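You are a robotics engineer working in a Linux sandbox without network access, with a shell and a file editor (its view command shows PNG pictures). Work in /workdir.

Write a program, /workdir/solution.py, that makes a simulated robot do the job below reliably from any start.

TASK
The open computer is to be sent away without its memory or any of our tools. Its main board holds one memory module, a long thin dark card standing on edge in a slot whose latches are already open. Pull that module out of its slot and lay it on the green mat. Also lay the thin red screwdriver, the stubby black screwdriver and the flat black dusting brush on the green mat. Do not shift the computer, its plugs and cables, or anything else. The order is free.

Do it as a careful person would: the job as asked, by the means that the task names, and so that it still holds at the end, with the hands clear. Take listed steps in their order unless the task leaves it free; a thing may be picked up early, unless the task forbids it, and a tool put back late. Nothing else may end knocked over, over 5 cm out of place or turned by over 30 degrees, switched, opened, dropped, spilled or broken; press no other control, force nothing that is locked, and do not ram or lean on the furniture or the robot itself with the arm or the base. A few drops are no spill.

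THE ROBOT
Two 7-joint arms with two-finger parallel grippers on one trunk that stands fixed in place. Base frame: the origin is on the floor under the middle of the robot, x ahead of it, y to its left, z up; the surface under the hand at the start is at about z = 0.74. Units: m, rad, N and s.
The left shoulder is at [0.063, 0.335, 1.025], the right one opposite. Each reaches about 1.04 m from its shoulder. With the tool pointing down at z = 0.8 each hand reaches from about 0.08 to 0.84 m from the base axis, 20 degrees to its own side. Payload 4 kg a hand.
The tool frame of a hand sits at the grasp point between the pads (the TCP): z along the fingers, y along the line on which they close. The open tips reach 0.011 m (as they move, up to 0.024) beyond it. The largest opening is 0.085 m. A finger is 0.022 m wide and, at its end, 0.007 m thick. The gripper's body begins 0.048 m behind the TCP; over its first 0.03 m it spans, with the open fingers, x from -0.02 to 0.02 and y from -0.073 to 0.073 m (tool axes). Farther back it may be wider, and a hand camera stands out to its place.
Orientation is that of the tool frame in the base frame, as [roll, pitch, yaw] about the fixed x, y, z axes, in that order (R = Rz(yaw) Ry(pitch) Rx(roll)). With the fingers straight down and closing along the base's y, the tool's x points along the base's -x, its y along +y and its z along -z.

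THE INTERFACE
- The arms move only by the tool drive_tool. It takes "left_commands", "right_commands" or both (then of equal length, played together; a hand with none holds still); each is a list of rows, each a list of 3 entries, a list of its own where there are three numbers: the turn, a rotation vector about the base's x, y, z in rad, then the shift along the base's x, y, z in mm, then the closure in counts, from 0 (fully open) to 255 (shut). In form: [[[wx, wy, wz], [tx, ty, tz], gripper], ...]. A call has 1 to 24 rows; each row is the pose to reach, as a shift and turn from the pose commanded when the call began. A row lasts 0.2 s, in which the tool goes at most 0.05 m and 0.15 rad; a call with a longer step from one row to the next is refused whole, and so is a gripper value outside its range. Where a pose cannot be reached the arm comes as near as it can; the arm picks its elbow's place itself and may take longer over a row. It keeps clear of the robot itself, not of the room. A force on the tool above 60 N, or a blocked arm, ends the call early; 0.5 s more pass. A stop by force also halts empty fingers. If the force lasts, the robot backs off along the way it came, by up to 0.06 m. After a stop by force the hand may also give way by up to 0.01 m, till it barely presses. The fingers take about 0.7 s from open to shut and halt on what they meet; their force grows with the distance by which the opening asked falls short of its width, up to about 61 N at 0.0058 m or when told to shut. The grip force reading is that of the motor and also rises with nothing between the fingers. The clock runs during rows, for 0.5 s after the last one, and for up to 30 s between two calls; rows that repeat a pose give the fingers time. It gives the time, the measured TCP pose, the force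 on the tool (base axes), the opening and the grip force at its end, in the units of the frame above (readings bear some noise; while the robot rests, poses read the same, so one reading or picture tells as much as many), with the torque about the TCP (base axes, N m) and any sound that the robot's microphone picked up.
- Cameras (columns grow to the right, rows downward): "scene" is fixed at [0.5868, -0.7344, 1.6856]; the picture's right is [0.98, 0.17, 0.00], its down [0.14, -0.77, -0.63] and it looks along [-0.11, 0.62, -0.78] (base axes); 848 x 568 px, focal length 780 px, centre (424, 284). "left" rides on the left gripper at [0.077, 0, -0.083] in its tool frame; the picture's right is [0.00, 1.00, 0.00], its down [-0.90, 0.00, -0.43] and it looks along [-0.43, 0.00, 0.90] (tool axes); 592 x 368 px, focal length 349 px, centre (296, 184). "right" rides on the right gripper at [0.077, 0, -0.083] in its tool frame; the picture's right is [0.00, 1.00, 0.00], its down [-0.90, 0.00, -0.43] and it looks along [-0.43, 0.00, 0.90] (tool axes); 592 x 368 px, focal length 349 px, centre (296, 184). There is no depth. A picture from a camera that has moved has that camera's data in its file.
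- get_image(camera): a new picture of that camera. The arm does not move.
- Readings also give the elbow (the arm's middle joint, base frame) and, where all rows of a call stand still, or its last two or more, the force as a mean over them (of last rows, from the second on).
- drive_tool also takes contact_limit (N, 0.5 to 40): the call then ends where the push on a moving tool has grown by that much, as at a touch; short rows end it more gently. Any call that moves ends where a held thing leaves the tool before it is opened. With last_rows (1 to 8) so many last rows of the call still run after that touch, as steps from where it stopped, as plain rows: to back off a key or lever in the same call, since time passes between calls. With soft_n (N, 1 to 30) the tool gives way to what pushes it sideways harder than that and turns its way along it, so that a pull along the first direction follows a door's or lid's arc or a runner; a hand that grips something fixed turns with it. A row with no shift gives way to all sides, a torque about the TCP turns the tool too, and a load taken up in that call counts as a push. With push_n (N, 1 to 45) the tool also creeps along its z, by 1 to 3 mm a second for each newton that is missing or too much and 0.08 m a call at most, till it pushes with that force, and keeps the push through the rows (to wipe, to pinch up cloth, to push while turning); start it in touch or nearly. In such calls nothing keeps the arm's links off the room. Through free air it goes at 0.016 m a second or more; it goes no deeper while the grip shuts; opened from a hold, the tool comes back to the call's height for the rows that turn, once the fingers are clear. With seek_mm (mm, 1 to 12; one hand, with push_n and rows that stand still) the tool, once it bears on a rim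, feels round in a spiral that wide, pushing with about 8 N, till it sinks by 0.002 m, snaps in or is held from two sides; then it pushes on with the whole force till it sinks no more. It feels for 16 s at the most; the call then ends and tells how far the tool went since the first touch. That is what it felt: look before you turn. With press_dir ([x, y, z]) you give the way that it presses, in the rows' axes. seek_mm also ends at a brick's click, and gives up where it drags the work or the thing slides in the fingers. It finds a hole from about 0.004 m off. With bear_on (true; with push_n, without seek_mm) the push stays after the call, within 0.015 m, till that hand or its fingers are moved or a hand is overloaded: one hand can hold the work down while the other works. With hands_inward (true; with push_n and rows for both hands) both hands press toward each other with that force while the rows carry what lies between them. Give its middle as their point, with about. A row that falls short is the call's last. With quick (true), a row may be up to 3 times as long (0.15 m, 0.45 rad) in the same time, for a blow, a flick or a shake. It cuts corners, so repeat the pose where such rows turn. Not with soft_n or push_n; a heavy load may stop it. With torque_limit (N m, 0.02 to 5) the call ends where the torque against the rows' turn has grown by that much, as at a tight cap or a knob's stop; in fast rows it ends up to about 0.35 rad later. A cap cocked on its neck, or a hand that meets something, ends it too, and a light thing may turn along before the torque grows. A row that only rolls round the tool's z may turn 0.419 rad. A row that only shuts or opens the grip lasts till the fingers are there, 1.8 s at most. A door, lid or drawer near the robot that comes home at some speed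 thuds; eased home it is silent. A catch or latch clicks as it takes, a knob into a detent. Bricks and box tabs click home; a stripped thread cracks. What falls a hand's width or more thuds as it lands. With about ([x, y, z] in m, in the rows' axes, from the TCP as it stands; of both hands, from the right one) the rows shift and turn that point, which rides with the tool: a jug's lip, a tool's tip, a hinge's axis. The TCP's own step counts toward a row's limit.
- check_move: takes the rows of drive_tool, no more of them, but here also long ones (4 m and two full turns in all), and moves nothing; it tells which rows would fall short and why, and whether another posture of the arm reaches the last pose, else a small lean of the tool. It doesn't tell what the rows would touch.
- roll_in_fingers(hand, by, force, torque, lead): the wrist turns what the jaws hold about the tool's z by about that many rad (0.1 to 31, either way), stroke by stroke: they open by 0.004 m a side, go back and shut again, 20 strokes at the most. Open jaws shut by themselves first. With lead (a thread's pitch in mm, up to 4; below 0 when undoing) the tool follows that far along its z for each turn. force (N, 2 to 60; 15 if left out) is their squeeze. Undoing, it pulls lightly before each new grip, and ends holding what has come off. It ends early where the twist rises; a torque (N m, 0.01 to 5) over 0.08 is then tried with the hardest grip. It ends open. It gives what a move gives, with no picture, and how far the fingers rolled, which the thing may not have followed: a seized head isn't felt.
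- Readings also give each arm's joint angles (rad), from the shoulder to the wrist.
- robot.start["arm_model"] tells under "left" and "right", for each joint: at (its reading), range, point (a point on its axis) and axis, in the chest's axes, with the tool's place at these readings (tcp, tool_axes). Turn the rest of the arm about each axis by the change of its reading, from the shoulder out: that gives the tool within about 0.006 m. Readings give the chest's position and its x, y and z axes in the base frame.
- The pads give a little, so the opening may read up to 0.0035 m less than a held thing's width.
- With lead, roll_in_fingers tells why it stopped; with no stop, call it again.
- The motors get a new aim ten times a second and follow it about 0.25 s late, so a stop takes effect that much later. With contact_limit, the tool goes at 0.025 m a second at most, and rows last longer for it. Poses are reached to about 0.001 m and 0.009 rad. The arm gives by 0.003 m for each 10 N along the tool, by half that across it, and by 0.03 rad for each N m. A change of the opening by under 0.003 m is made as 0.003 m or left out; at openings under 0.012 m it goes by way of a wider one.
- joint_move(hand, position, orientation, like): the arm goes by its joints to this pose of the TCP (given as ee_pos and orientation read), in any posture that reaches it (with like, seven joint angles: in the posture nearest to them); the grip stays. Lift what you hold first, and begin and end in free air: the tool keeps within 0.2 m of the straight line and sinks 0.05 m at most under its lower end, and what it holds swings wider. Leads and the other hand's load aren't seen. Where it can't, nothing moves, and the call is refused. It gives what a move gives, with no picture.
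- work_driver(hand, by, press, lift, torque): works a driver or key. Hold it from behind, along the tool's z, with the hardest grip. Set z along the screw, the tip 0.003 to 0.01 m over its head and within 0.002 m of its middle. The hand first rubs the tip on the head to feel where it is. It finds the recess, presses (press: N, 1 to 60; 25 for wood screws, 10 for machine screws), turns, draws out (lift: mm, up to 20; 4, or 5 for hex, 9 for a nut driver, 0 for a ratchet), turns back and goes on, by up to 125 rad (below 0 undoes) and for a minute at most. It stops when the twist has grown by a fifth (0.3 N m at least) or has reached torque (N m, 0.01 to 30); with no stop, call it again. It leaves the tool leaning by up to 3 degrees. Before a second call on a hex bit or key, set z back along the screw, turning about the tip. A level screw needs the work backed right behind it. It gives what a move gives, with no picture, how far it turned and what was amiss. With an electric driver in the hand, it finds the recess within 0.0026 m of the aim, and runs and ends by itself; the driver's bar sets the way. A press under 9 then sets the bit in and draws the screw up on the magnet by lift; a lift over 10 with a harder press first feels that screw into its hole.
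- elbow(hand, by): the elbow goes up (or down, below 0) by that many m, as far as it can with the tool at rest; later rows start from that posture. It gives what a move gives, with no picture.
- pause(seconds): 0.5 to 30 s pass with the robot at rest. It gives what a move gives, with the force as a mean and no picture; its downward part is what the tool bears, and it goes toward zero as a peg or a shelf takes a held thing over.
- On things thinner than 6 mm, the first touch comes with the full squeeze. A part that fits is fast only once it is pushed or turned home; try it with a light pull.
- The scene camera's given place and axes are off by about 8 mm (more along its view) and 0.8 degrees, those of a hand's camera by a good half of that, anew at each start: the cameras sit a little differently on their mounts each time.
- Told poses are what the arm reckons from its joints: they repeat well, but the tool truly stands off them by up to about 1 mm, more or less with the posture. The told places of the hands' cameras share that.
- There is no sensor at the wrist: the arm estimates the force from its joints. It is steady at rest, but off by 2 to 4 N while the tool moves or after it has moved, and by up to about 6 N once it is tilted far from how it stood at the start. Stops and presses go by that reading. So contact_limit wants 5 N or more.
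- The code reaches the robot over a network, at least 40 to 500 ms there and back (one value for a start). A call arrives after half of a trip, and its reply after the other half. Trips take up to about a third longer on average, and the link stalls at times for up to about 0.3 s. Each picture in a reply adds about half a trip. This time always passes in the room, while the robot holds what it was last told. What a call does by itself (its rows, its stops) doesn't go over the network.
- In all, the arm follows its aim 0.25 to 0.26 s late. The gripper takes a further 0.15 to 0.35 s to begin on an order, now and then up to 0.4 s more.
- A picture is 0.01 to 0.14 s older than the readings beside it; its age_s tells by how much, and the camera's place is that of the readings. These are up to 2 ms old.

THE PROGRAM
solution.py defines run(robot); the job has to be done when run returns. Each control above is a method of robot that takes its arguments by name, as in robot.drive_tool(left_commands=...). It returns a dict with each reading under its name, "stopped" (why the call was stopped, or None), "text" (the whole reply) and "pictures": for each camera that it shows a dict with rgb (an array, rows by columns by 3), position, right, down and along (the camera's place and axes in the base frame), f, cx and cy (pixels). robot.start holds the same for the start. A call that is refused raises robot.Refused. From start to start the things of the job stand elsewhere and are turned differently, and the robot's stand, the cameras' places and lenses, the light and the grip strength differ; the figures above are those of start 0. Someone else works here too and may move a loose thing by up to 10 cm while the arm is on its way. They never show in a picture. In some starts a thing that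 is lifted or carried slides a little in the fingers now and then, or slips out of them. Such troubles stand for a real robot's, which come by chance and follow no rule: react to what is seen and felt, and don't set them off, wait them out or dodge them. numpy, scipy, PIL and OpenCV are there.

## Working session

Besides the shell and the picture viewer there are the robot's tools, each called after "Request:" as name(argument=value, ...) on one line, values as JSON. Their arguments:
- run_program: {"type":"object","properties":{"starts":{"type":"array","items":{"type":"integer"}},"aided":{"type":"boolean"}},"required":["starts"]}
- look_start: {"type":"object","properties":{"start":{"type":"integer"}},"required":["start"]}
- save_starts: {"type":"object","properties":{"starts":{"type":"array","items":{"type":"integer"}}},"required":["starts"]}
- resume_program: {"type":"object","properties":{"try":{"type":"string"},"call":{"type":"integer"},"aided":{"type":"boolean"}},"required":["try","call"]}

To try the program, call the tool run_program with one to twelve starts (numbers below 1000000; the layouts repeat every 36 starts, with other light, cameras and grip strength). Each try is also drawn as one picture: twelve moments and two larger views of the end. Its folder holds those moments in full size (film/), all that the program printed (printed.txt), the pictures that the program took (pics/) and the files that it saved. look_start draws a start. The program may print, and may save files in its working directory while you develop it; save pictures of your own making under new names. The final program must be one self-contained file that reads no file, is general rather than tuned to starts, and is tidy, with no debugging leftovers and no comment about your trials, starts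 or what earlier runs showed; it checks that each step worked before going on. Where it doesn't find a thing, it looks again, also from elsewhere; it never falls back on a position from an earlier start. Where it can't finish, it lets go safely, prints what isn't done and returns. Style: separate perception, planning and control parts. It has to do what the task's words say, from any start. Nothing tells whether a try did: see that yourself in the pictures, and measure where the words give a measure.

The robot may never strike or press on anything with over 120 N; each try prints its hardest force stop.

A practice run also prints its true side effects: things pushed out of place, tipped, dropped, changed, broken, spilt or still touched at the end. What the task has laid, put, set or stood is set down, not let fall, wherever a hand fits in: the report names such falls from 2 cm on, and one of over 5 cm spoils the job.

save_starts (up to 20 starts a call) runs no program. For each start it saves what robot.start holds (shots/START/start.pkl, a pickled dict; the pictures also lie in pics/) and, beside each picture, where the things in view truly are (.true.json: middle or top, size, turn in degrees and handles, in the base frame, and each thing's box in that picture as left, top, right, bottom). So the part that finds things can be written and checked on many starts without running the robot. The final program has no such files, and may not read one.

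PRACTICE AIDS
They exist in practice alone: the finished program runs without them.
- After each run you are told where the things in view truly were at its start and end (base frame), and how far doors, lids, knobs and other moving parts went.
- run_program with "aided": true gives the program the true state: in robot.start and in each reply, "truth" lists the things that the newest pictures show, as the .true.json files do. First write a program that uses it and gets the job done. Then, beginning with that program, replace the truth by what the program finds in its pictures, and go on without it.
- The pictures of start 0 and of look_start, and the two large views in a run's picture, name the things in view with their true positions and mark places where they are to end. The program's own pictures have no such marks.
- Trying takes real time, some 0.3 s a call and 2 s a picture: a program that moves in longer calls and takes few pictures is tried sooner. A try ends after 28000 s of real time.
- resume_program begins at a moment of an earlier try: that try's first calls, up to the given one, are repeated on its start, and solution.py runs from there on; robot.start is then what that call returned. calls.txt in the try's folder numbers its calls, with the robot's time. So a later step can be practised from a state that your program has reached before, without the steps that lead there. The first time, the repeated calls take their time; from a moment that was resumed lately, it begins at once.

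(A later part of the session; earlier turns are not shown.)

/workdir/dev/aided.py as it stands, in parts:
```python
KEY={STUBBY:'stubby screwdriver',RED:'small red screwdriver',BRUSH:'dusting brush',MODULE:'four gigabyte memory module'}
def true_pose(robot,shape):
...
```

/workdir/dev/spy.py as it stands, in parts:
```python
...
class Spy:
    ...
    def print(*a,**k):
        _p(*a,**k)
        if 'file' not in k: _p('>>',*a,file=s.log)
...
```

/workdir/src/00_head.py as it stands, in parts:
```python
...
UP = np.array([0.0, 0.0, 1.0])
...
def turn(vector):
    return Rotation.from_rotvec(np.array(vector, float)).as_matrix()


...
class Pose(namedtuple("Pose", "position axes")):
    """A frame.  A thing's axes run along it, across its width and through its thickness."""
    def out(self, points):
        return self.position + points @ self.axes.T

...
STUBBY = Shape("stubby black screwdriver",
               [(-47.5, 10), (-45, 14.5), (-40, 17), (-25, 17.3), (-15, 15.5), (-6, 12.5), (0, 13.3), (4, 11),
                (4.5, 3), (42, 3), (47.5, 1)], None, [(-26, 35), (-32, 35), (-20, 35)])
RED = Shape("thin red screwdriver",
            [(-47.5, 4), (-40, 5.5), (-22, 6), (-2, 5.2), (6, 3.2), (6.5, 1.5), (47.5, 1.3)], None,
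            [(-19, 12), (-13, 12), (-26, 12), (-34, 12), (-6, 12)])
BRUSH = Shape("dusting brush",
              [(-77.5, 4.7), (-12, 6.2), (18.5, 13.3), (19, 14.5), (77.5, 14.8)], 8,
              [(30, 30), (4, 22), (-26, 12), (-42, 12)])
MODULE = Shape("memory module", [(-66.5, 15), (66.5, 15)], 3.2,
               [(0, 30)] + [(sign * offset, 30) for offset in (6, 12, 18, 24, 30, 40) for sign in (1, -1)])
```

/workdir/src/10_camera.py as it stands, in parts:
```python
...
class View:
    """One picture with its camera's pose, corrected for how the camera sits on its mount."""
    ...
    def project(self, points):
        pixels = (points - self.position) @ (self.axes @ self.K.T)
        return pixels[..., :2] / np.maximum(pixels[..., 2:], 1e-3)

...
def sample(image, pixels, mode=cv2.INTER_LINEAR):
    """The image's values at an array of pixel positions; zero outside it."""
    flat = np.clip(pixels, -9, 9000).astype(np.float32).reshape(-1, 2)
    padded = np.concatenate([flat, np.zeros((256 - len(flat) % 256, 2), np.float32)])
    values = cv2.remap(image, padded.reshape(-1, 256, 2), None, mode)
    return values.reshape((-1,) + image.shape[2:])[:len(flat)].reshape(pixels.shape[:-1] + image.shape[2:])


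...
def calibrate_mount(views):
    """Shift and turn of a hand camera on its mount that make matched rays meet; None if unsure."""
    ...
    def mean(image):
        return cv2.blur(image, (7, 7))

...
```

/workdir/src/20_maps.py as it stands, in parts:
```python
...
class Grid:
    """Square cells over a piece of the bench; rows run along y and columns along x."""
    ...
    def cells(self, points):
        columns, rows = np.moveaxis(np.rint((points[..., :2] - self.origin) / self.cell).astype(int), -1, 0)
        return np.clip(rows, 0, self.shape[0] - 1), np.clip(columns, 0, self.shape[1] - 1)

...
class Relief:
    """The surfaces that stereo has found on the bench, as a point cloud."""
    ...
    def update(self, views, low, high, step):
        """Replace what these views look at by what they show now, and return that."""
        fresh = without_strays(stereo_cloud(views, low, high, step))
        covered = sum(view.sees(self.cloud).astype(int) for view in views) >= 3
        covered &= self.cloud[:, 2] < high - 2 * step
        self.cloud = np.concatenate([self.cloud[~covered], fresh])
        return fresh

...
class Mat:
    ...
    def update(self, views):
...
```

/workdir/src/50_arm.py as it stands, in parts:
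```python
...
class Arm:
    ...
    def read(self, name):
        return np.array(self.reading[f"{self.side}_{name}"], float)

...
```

```bash
cd /workdir && cat dev/show.py dev/mont.py; grep -v "pic " runs/005_start2/log.txt | sed -n '/===== memory/,$p' | cut -c1-220 | head -90
```

```text
import pickle,sys,cv2,numpy as np
P=pickle.load(open(sys.argv[1],'rb')); out=sys.argv[2]; cols=int(sys.argv[3]); g=float(sys.argv[4]); k=float(sys.argv[5]); S=[int(a) for a in sys.argv[6:]] or range(len(P))
ims=[]
for s in S:
    im=(255*(P[s]['rgb'][:,:,::-1]/255.)**g).astype(np.uint8).copy(); im=cv2.resize(im,(int(592*k),int(368*k)),interpolation=cv2.INTER_CUBIC)
    cv2.putText(im,str(s),(5,20),0,0.7,(0,255,255),2); ims.append(im)
while len(ims)%cols: ims.append(ims[0]*0)
cv2.imwrite(out,np.vstack([np.hstack(ims[i:i+cols]) for i in range(0,len(ims),cols)]))
import pickle,sys,cv2,numpy as np
cam=sys.argv[1]; out=sys.argv[2]; cols=int(sys.argv[3]); S=[int(a) for a in sys.argv[4:]]
ims=[]
for s in S:
    d=pickle.load(open(f'shots/{s}/start.pkl','rb')); im=d['pictures'][cam]['rgb'][:,:,::-1].copy()
    cv2.putText(im,str(s),(5,20),0,0.7,(0,255,255),2); ims.append(im)
while len(ims)%cols: ims.append(ims[0]*0)
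cv2.imwrite(out,np.vstack([np.hstack(ims[i:i+cols]) for i in range(0,len(ims),cols)]))
===== memory module
  296.5 drive l [0.33, 0.5494, 1.1201] F [0.4, 0.1, -1.4] op 0.03 0.1 q [-0.7, 0.1, -0.0, 1.5, -0.0, 1.5, 0.1]   
  297.5 drive r [0.3302, -0.5501, 1.12] F [-0.6, -1.0, -1.1] op 0.0851 0.0 q [-0.2, 0.1, 0.5, 1.6, -0.0, 1.5, 0.1]   
  300.9 drive r [0.3944, -0.2525, 0.9761] F [0.1, -0.4, -1.8] op 0.0851 0.1 q [0.2, -0.1, -0.0, 2.2, -0.1, 0.6, 0.1]   
  303.1 drive r [0.4434, -0.2509, 0.9752] F [0.8, -0.7, 0.0] op 0.0851 0.0 q [0.2, 0.1, 0.0, 2.1, -0.1, 0.6, 0.2]   
  304.4 drive r [0.4439, -0.2012, 0.9759] F [0.6, 0.4, -1.3] op 0.0851 0.3 q [0.3, 0.1, -0.0, 2.1, 0.0, 0.6, -0.1]   
  305.9 drive r [0.3938, -0.2011, 0.9761] F [0.7, 0.0, -0.1] op 0.0851 0.0 q [0.3, -0.0, -0.1, 2.2, 0.1, 0.6, -0.2]   
  321.3 drive r [0.3297, -0.5501, 1.1198] F [-1.1, 0.0, -0.5] op 0.0851 0.0 q [-0.2, 0.1, 0.6, 1.6, -0.0, 1.5, 0.2]   
plan left 3.82 3.96 pitch 0.0 [ 0.04   0.024 -0.   ] 0.0102 [0.704 0.156 0.744] -165.0
  326.1 drive l [0.4614, -0.1741, 0.9898] F [0.3, -2.0, 0.6] op 0.0101 0.0 q [0.7, 1.0, -0.7, 0.6, 0.5, 1.7, 0.5]   
  327.8 drive l [0.4614, -0.174, 0.8364] F [1.6, 0.2, 0.4] op 0.0101 0.1 q [0.7, 1.1, -0.7, 0.9, 0.6, 1.3, 0.4]   
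  331.6 drive l [0.4603, -0.1737, 0.7986] F [-0.1, 0.2, -0.3] op 0.0101 0.1 q [0.6, 1.1, -0.7, 1.0, 0.6, 1.2, 0.3] {'contact_limit': 6}  
depth short [-0.0007  0.0003  0.0013]
  333.1 drive l [0.4611, -0.1734, 0.7976] F [2.0, 0.5, -0.5] op 0.0032 48.2 q [0.6, 1.1, -0.7, 1.0, 0.6, 1.2, 0.3]   
  336.3 drive l [0.4602, -0.174, 0.8284] F [0.6, 0.5, -2.3] op 0.0032 48.0 q [0.7, 1.1, -0.7, 0.9, 0.6, 1.3, 0.4]   {'heard': 'pop'}
    TRUTH four gigabyte memory module [0.46, -0.214, 0.804] 0.0 0 [0.789, 0.819]
  339.1 drive l [0.4599, -0.1741, 0.9992] F [-0.3, -1.3, -1.3] op 0.0032 48.1 q [0.7, 1.0, -0.7, 0.6, 0.6, 1.7, 0.5]   
    TRUTH four gigabyte memory module [0.46, -0.214, 0.975] 0.0 0 [0.96, 0.99]
  344.4 drive l [0.661, 0.1618, 0.9992] F [1.1, -2.4, -1.3] op 0.0032 48.0 q [-0.5, 0.8, -0.8, 1.3, -0.2, 0.9, -0.2]   
  346.6 elbow l [0.6607, 0.1619, 0.9994] F [1.1, -3.1, -1.9] op 0.0032 47.7 q [-0.2, 0.7, -0.2, 1.3, -0.7, 1.1, 0.1] {'by': 0.04190507101688756}  
    TRUTH four gigabyte memory module [0.704, 0.154, 0.981] 105.0 45 [0.967, 0.995]
  349.7 drive l [0.6607, 0.1628, 0.7958] F [0.2, -2.8, -0.6] op 0.0 40.0 q [-0.3, 1.0, -0.3, 1.5, -0.9, 0.7, 0.5]  stopped in row 9 (left hand): the held thing left the tool; the comman 
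  351.8 pause r [0.3298, -0.5498, 1.1201] F [0.2, -1.4, -0.5] op 0.0851 0.0 q [-0.2, 0.1, 0.6, 1.6, -0.0, 1.5, 0.2]   
    TRUTH four gigabyte memory module [0.702, 0.144, 0.744] 164.0 90 [0.742, 0.745]
>> LOST memory module lower hand moved [ 0.2    0.337 -0.001] now [0.702, 0.144, 0.744] 164.0 90 [0.742, 0.745] by [ 0.241  0.358 -0.029]
===== memory module
  354.7 drive l [0.661, 0.1631, 1.0003] F [1.1, -2.5, -2.3] op 0.0 39.8 q [-0.2, 0.7, -0.2, 1.3, -0.7, 1.1, 0.1]   
  356.7 drive l [0.6611, 0.1628, 1.0002] F [1.7, -1.6, -1.6] op 0.0851 0.0 q [-0.2, 0.7, -0.2, 1.3, -0.7, 1.1, 0.1]   
  359.5 drive l [0.6345, 0.1309, 0.9762] F [-0.2, 0.3, -0.4] op 0.0851 0.1 q [0.4, 0.5, 0.1, 1.4, -0.0, 0.8, -0.0]   
  360.9 drive l [0.6853, 0.1317, 0.9758] F [-1.7, 0.2, -0.2] op 0.0851 0.1 q [0.3, 0.6, 0.1, 1.2, -0.0, 0.9, 0.0]   
  362.4 drive l [0.6844, 0.1816, 0.9751] F [-0.1, -1.0, -1.2] op 0.0851 0.0 q [0.2, 0.6, 0.0, 1.3, -0.1, 0.9, 0.1]   
  364.1 drive l [0.6343, 0.182, 0.9755] F [1.8, -0.7, -1.7] op 0.0851 0.0 q [0.3, 0.5, 0.0, 1.5, -0.1, 0.8, 0.1]   
plan left 0.29 0.48 pitch 0.0 [ 0.006 -0.     0.022] 0.048 [0.704 0.18  0.744] -150.0
  383.5 drive l [0.7006, 0.1378, 0.989] F [-0.2, -0.8, -0.1] op 0.0485 0.0 q [0.4, 1.0, 0.4, 0.4, -0.3, 1.8, -1.5]   
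  385.2 drive l [0.7011, 0.1379, 0.8053] F [-0.8, 0.2, 1.0] op 0.0485 0.1 q [0.4, 1.1, 0.4, 0.8, -0.4, 1.3, -1.4]   
  388.4 drive l [0.7008, 0.1387, 0.7657] F [1.0, 0.9, 3.7] op 0.0485 0.7 q [0.4, 1.1, 0.4, 0.9, -0.4, 1.2, -1.4] {'contact_limit': 6}  
depth short [ 0.0005  0.0005 -0.0003]
  390.3 drive l [0.7007, 0.1381, 0.7684] F [-1.6, 0.1, 7.9] op 0.0 43.0 q [0.4, 1.1, 0.4, 0.9, -0.4, 1.2, -1.4]   
  391.9 drive l [0.6999, 0.1383, 0.7732] F [0.2, -0.2, -0.9] op 0.0 40.2 q [0.4, 1.1, 0.4, 0.9, -0.4, 1.2, -1.4]  stopped in row 4 (left hand): the held thing left the tool; the comman 
  394.1 pause r [0.3298, -0.5498, 1.1201] F [0.9, -0.8, -0.1] op 0.0851 0.0 q [-0.2, 0.1, 0.6, 1.6, -0.0, 1.5, 0.2]   
>> LOST memory module pull hand moved [-0.     0.     0.007] now [0.702, 0.144, 0.744] 106.0 90 [0.742, 0.745] by [0. 0. 0.]
===== memory module
  397.1 drive l [0.6983, 0.1395, 0.9998] F [-0.7, -0.4, -1.0] op 0.0 40.3 q [0.4, 1.0, 0.4, 0.4, -0.3, 1.8, -1.5]   
  399.7 drive l [0.6987, 0.1384, 1.0008] F [1.7, 0.5, -1.1] op 0.0851 0.0 q [0.3, 1.0, 0.4, 0.3, -0.3, 1.8, -1.5]   
  403.4 drive l [0.635, 0.1311, 0.9763] F [0.2, -0.5, 0.7] op 0.0851 0.0 q [0.4, 0.5, 0.1, 1.4, -0.0, 0.8, -0.0]   
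  404.8 drive l [0.6851, 0.132, 0.9759] F [-1.1, -1.3, 0.0] op 0.0851 0.1 q [0.3, 0.6, 0.1, 1.2, -0.0, 0.9, 0.0]   
  406.2 drive l [0.6851, 0.1815, 0.9761] F [0.1, -1.1, -0.5] op 0.0851 0.0 q [0.3, 0.6, 0.1, 1.3, -0.1, 0.9, 0.1]   
  407.9 drive l [0.6343, 0.1817, 0.9753] F [1.5, 0.1, 0.3] op 0.0851 0.1 q [0.3, 0.5, 0.1, 1.5, -0.1, 0.8, 0.1]   
plan left 0.06 0.36 pitch 0.0 [0.006 0.    0.022] 0.048 [0.704 0.18  0.744] -165.0
  419.7 drive l [0.6965, 0.142, 0.9905] F [0.3, -0.6, -0.7] op 0.0485 0.1 q [0.3, 1.0, 0.2, 0.4, -0.2, 1.7, -0.5]   
  421.6 drive l [0.6959, 0.1418, 0.8054] F [-0.4, 0.4, -0.7] op 0.0485 0.0 q [0.4, 1.1, 0.2, 0.9, -0.2, 1.2, -0.5]   
  424.8 drive l [0.6963, 0.1423, 0.764] F [0.9, -0.3, 0.3] op 0.0485 0.1 q [0.3, 1.1, 0.2, 0.9, -0.2, 1.1, -0.5] {'contact_limit': 6}  
depth short [ 0.0001 -0.     -0.002 ]
  426.9 drive l [0.698, 0.1425, 0.7686] F [0.2, 1.7, 5.0] op 0.0 42.8 q [0.3, 1.1, 0.2, 0.9, -0.2, 1.1, -0.5]   
    TRUTH four gigabyte memory module [0.707, 0.134, 0.744] -66.0 90 [0.742, 0.745]
  428.4 drive l [0.6964, 0.142, 0.7728] F [0.7, 0.3, -1.2] op 0.0 37.0 q [0.3, 1.1, 0.2, 0.9, -0.2, 1.2, -0.5]  stopped in row 4 (left hand): the held thing left the tool; the comman 
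  430.6 pause r [0.3298, -0.5498, 1.1201] F [0.2, -0.3, -0.9] op 0.0851 0.1 q [-0.2, 0.1, 0.6, 1.6, -0.0, 1.5, 0.2]   
>> LOST memory module pull hand moved [ 0.    -0.     0.007] now [0.707, 0.134, 0.744] 162.0 90 [0.742, 0.745] by [ 0.005 -0.01   0.   ]
===== memory module
  433.5 drive l [0.6957, 0.1423, 1.0003] F [1.1, 0.4, 0.9] op 0.0 37.7 q [0.3, 1.0, 0.2, 0.4, -0.2, 1.8, -0.5]   
  435.4 drive l [0.6957, 0.1426, 0.9995] F [1.0, -1.3, -1.7] op 0.0851 0.0 q [0.3, 1.0, 0.2, 0.4, -0.2, 1.8, -0.5]   
  437.7 drive l [0.64, 0.1214, 0.9755] F [1.3, 0.3, -0.4] op 0.0851 0.0 q [0.4, 0.5, 0.1, 1.4, -0.0, 0.8, -0.0]   
  439.1 drive l [0.6904, 0.1222, 0.9759] F [-1.6, -1.0, 0.3] op 0.0851 0.0 q [0.3, 0.7, 0.1, 1.2, -0.0, 0.9, 0.0]   
  440.5 drive l [0.6901, 0.172, 0.9761] F [1.2, -1.4, -0.6] op 0.0851 0.0 q [0.2, 0.6, 0.0, 1.3, -0.1, 0.9, 0.1]   
  441.9 drive l [0.6394, 0.1718, 0.975] F [1.3, 0.0, -0.3] op 0.0851 0.0 q [0.3, 0.5, 0.0, 1.5, -0.0, 0.8, 0.1]   
  456.8 drive l [0.3304, 0.5501, 1.1202] F [2.2, -1.3, -0.5] op 0.0851 0.1 q [-0.3, 0.1, 0.4, 1.5, -0.0, 1.5, 0.1]   
plan right 4.7 4.24 pitch 35.0 [0.002 0.    0.024] 0.048 [0.704 0.172 0.744] -150.0
  462.3 drive r [0.7064, 0.1319, 0.9906] F [-0.9, 0.0, -1.4] op 0.0485 0.0 q [0.4, 1.0, -0.1, 0.7, -0.4, 1.1, 0.9]   
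  464.1 drive r [0.7064, 0.1319, 0.8081] F [-0.1, 0.0, -1.3] op 0.0485 0.0 q [0.4, 1.1, -0.2, 0.9, -0.4, 0.7, 1.1]   
  467.4 drive r [0.7066, 0.1335, 0.7677] F [1.1, 1.2, 1.9] op 0.0485 0.4 q [0.4, 1.2, -0.2, 0.9, -0.4, 0.6, 1.1] {'contact_limit': 6}  
depth short [ 0.0001  0.001  -0.0003]
  469.7 drive r [0.7044, 0.1351, 0.7706] F [-3.4, 1.0, 6.6] op 0.0 42.7 q [0.4, 1.2, -0.2, 0.9, -0.4, 0.6, 1.1]   
  471.3 drive r [0.7065, 0.1323, 0.7763] F [0.4, -1.1, -2.1] op 0.0 43.0 q [0.4, 1.2, -0.2, 0.9, -0.4, 0.7, 1.1]  stopped in row 4 (right hand): the held thing left the tool; the comma 
  473.5 pause r [0.7066, 0.1323, 0.7764] F [0.2, -1.3, -1.8] op 0.0 42.7 q [0.4, 1.2, -0.2, 0.9, -0.4, 0.7, 1.1]   
>> LOST memory module pull hand moved [-0.    -0.     0.008] now [0.708, 0.133, 0.744] 162.0 90 [0.742, 0.745] by [ 0.001 -0.001  0.   ]
  479.7 drive r [0.3858, -0.4485, 1.1068] F [0.2, -1.1, 0.0] op 0.0 42.9 q [-0.1, 0.1, 0.4, 1.6, -0.1, 1.5, 0.2]   
  481.7 drive r [0.3305, -0.5482, 1.1191] F [0.0, 0.1, -0.3] op 0.0 42.1 q [-0.2, 0.1, 0.5, 1.6, -0.0, 1.5, 0.1]   
cpu 116.92834316700001
```

View /workdir/start0/pics/000_scene.png

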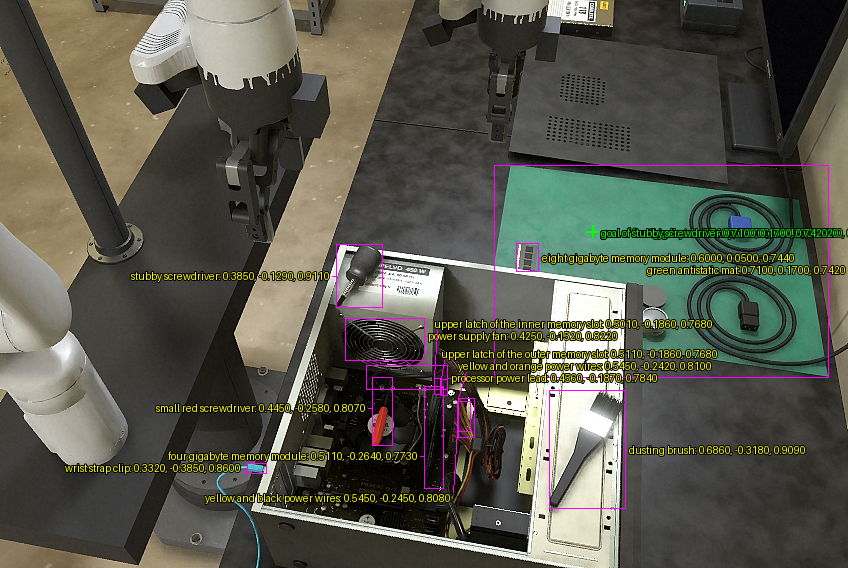

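```bash
cd /workdir && cat > dev/data.py <<'EOF'
import pickle,sys,glob,os,time
SRC=sorted(glob.glob('/workdir/src/*.py'))
exec(compile(''.join(open(f).read() for f in SRC),'/workdir/all.py','exec'))
open('/workdir/all.py','w').write(''.join(open(f).read() for f in SRC))
np.set_printoptions(precision=4,suppress=True,linewidth=200)
RUNS=['004_start1']+[f'005_start{i}' for i in [0]+list(range(2,13))]
KEY={STUBBY:'stubby screwdriver',RED:'small red screwdriver',BRUSH:'dusting brush',MODULE:'four gigabyte memory module'}
def raw(run):
    P=pickle.load(open(f'/workdir/runs/{run}/pics.pkl','rb'))
    return P
def dec(p):
    q=dict(p); q['rgb']=cv2.imdecode(p['rgb'],1); return q
def mounts(run,P):
    f=f'/workdir/runs/{run}/mounts.pkl'
    if not os.path.exists(f):
        m={}
        for s in('left','right'):
            V=[View(dec(p),p['opening']) for p in P if p['tag']=='survey' and p['cam']==s]
            m[s]=calibrate_mount(V)
        pickle.dump(m,open(f,'wb'))
    return pickle.load(open(f,'rb'))
class Run:
    def __init__(s,run):
        s.name=run; s.P=raw(run); s.m=mounts(run,s.P); s.truths=[]; t={}
        for p in s.P:
            t=dict(t); t.update({x['name']:x for x in p['truth'] or []}); s.truths.append(t)
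    def idx(s,tag,cam=None): return [i for i,p in enumerate(s.P) if p['tag']==tag and p['cam']!='scene' and cam in(None,p['cam'])]
    def view(s,i): p=s.P[i]; return View(dec(p),p['opening'],s.m[p['cam']])
    def views(s,tag,cam=None): return [s.view(i) for i in s.idx(tag,cam)]
    def true(s,shape,i):
        t=s.truths[i][KEY[shape]]; y=np.radians(t['yaw']+(90 if shape in(RED,MODULE) else 0))
        R=turn(y*UP)
        if shape is MODULE and t['tilt']<45: R=R@turn((np.pi/2,0,0))
        return Pose(np.array(t['centre']),R)
def tile(ims,cols,out):
    ims=list(ims)
    h=max(i.shape[0] for i in ims); w=max(i.shape[1] for i in ims)
    ims=[cv2.copyMakeBorder(i if i.ndim==3 else cv2.cvtColor(i,cv2.COLOR_GRAY2BGR),0,h-i.shape[0]+2,0,w-i.shape[1]+2,0) for i in ims]
    while len(ims)%cols: ims.append(ims[0]*0)
    cv2.imwrite(out,np.vstack([np.hstack(ims[i:i+cols]) for i in range(0,len(ims),cols)]))
def bgr(v,g=0.7,label=None):
    im=(255*(v.rgb[:,:,::-1]/255.)**g).astype(np.uint8).copy()
    if label: cv2.putText(im,str(label),(5,20),0,0.6,(0,255,255),2)
    return im
EOF
cat > dev/v1.py <<'EOF'
from data import *
r=Run('005_start3')
tile([bgr(r.view(i),label=i) for i in r.idx('survey','right')]+[bgr(r.view(i),label=i) for i in r.idx('survey','left')[3:6:2]],3,'/workdir/dev/a.png')
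ims=[]
for run in RUNS[:4]:
    r=Run(run)
    for s in KEY: ims.append(bgr(r.view(r.idx('close '+s.name)[0]),label=run))
tile([cv2.resize(i,None,fx=0.84,fy=0.84,interpolation=cv2.INTER_AREA) for i in ims],4,'/workdir/dev/b.png')
EOF
cd dev && time python v1.py
```

```text
real	0m13.507s
user	0m15.830s
sys	0m1.135s
```

View /workdir/dev/a.png

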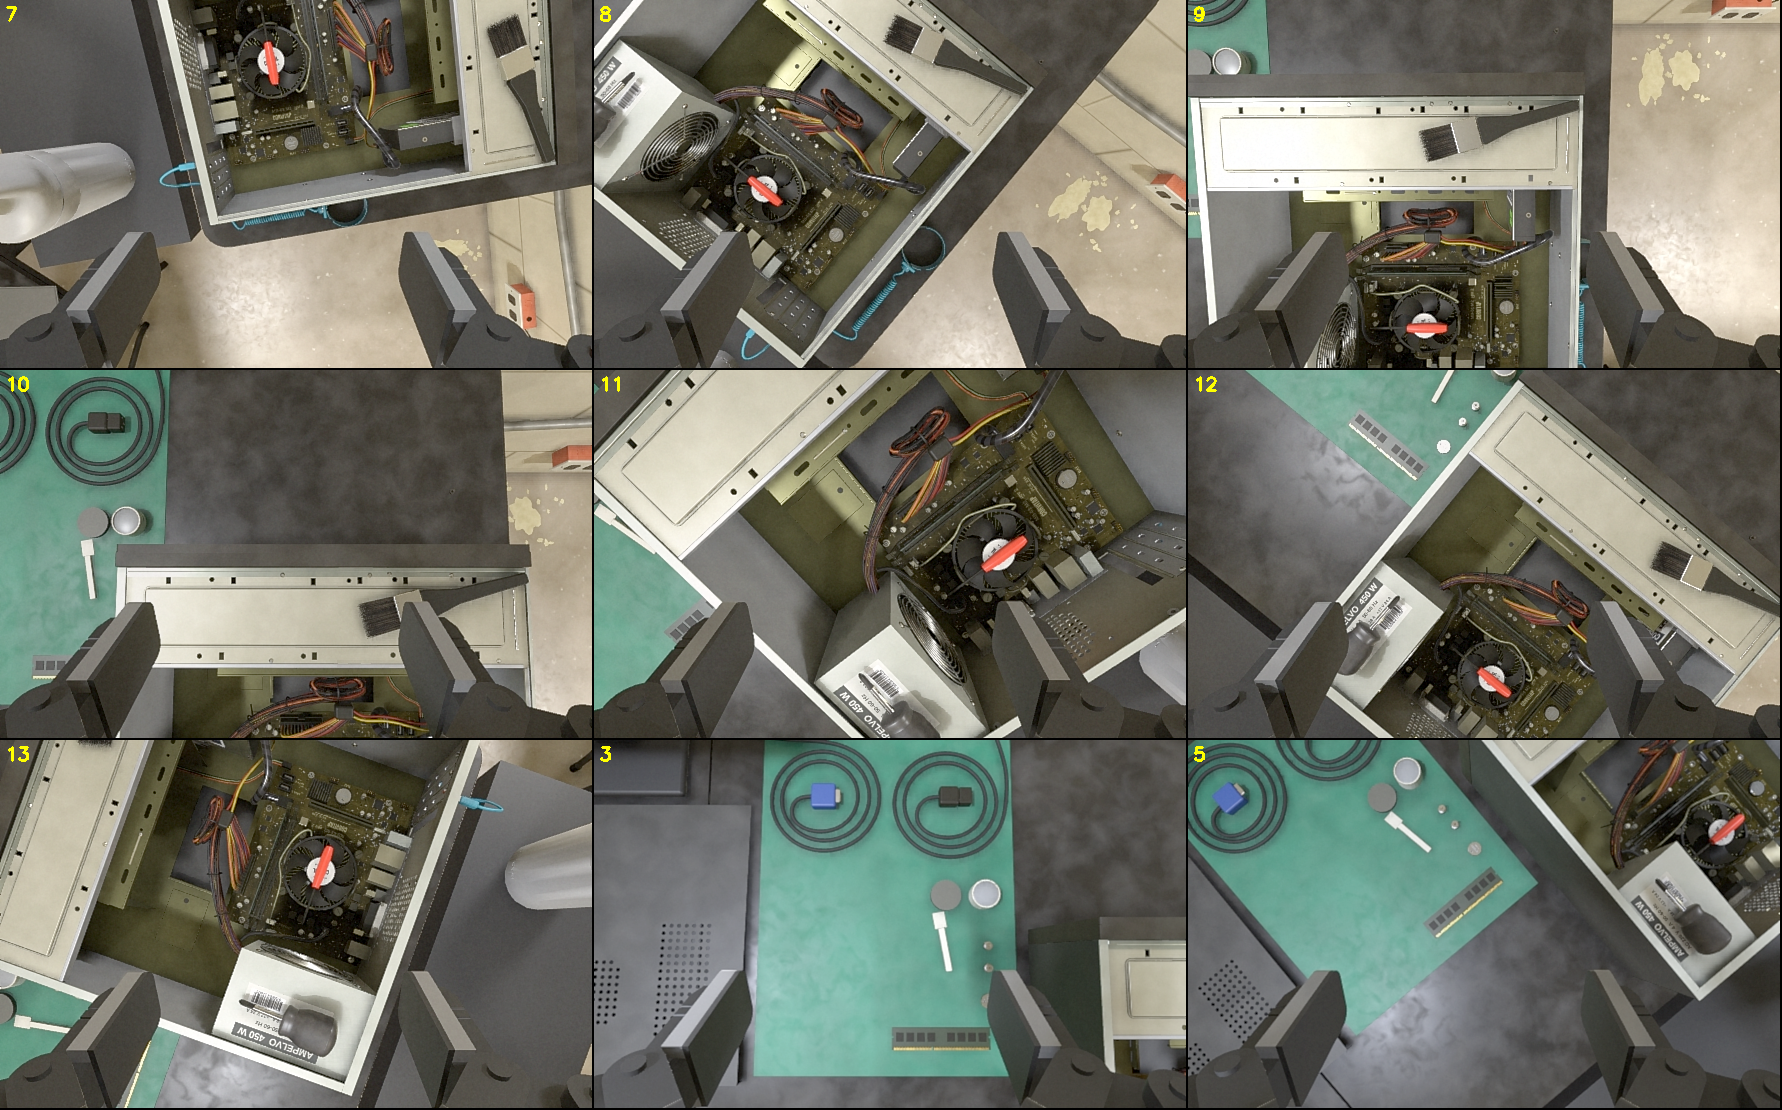

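View /workdir/dev/b.png

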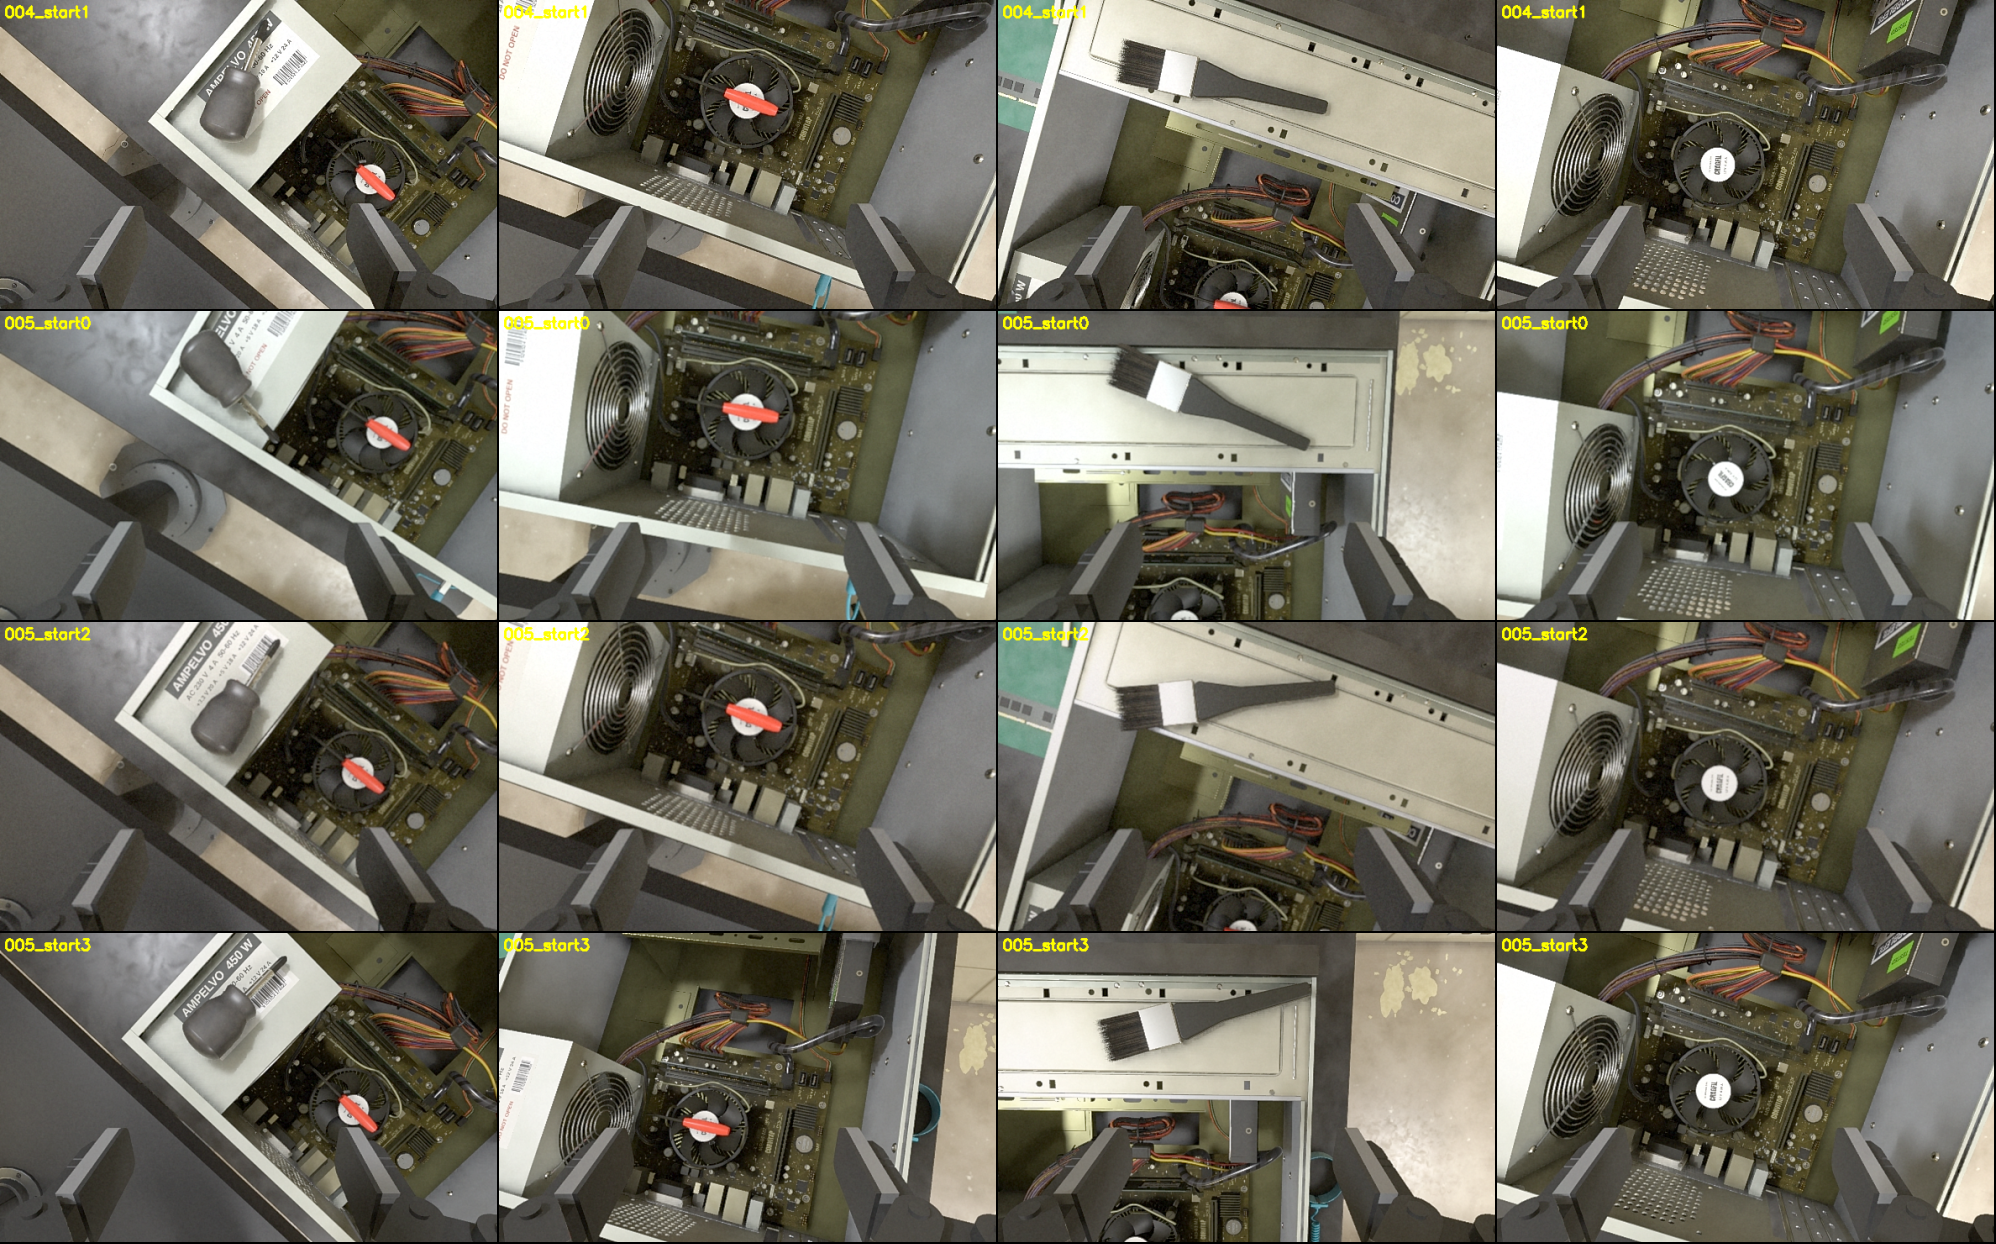

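```bash
cd /workdir/dev && cat > v2.py <<'EOF'
from data import *
ims=[]
for s,top in((STUBBY,0),(RED,0),(BRUSH,0.004)):
  for run in RUNS[1:5]:
    r=Run(run); I=r.idx('close '+s.name)[:4]; th=r.true(s,I[0])
    a,c=np.meshgrid(np.arange(-0.09,0.09,0.0002),np.arange(-0.025,0.025,0.0002))
    pts=th.out(np.stack([a,c,a*0+top],-1))
    im=np.mean([sample(r.view(i).rgb.astype(np.float32),r.view(i).project(pts),cv2.INTER_CUBIC) for i in I],0)
    im=(255*(np.clip(im[:,:,::-1],0,255)/255)**0.6).astype(np.uint8).copy()
    for x in range(-80,81,10): cv2.line(im,(450+5*x,0),(450+5*x,12),(0,0,255),1); cv2.putText(im,str(x),(440+5*x,25),0,0.4,(0,0,255),1)
    for sg in(1,-1):
        for x,h in zip(s.stations,s.half_widths): cv2.circle(im,(int(450+x*5000),int(125+sg*h*5000)),2,(255,255,0),-1)
    ims.append(im)
tile(ims,2,'a.png')
EOF
python v2.py
cat > v3.py <<'EOF'
from data import *
for run in RUNS[int(sys.argv[1])::2]:
    r=Run(run); rel=Relief(); out={}
    t=time.time()
    for s in('left','right'): rel.update(r.views('survey',s),0.725,0.96,0.004)
    out['survey']=rel.cloud.astype(np.float32); t1=time.time()
    for s in (RED,MODULE): out[s.name]=rel.update(r.views('close '+s.name)[:4],0.73,0.945,0.0025).astype(np.float32)
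    print(run,t1-t,time.time()-t1)
    pickle.dump(out,open(f'/workdir/runs/{run}/clouds.pkl','wb'))
EOF
(python v3.py 0 & python v3.py 1; wait)
```

```text
005_start0 24.126182556152344 18.345367908477783
005_start3 24.250767946243286 19.332895517349243
005_start5 23.620269536972046 18.52771282196045
005_start7 24.491803884506226 18.787567853927612
005_start9 23.19566559791565 19.375195026397705
005_start11 23.730974197387695 18.872835874557495
004_start1 23.889150142669678 18.714906692504883
005_start2 24.266907930374146 19.161806344985962
005_start4 23.733548402786255 18.73517346382141
005_start6 23.430407762527466 18.34913730621338
005_start8 23.49596333503723 18.845582246780396
005_start10 24.60451316833496 20.673670530319214
005_start12 19.99596905708313 15.312533617019653
```

View /workdir/dev/a.png

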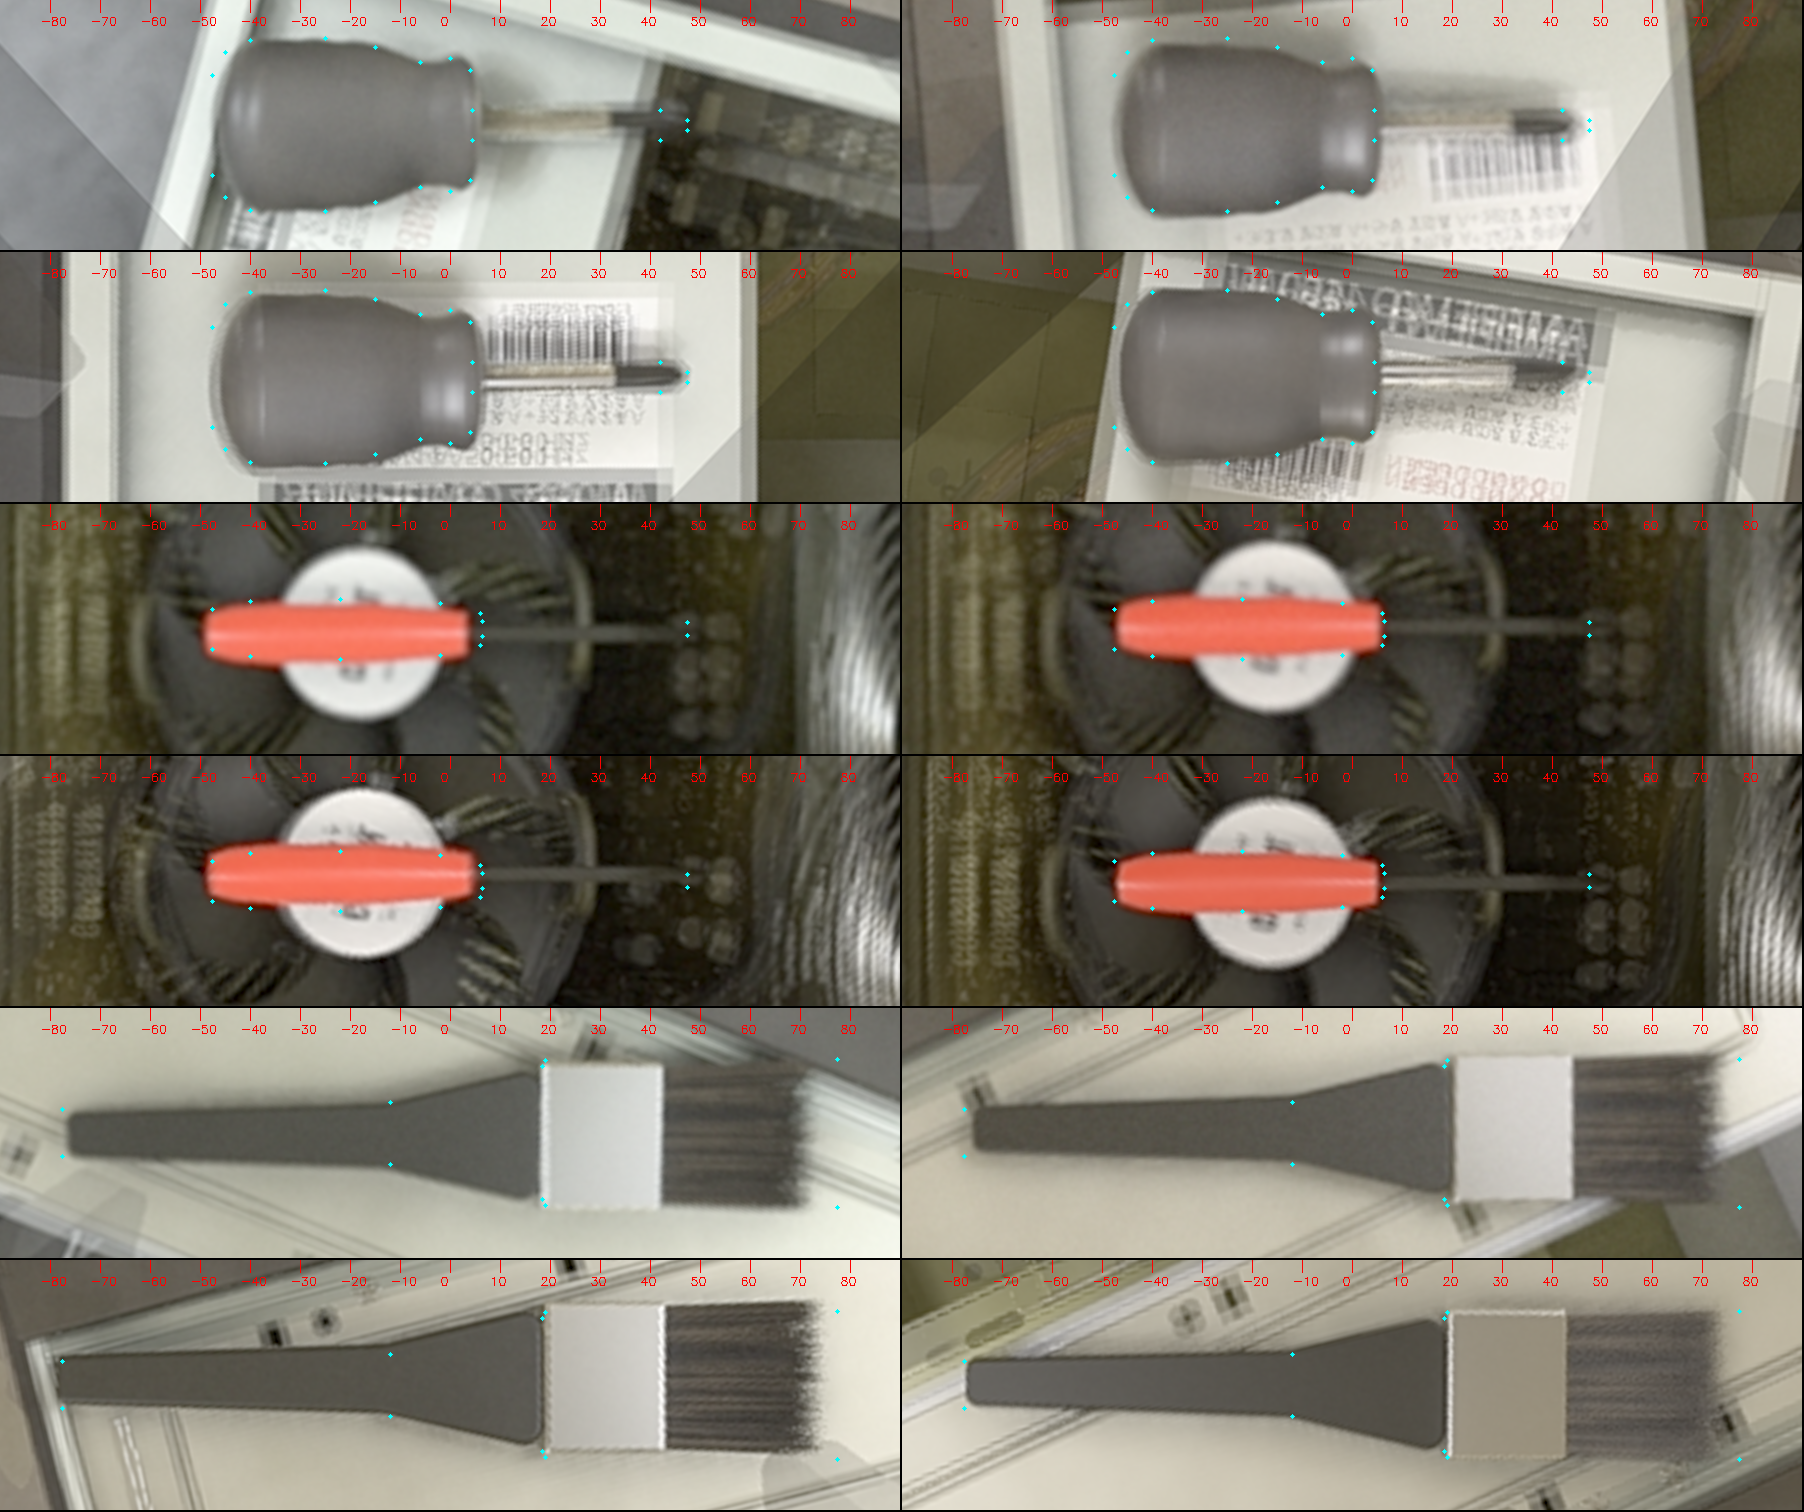

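```bash
cd /workdir/dev && cat > v4.py <<'EOF'
from data import *
ims=[]
for run in RUNS[:8]:
    r=Run(run); C=pickle.load(open(f'/workdir/runs/{run}/clouds.pkl','rb')); th=r.true(MODULE,r.idx('close '+MODULE.name)[0]); c=th.position
    for k in ('survey',RED.name,MODULE.name):
        g=Grid(((c[0]-0.05,c[0]+0.05),(c[1]-0.09,c[1]+0.09)),0.001); h=np.zeros(g.shape,np.float32); p=C[k]; p=p[(abs(p[:,0]-c[0])<0.05)&(abs(p[:,1]-c[1])<0.09)]
        np.maximum.at(h,g.cells(p),p[:,2]); im=cv2.applyColorMap((np.clip((h-0.74)/0.07,0,1)*255).astype(np.uint8),cv2.COLORMAP_TURBO); im[h==0]=0
        ims.append(cv2.resize(im,None,fx=2,fy=2,interpolation=0))
tile(ims,9,'a.png')
EOF
python v4.py
```

```text
(no output)
```

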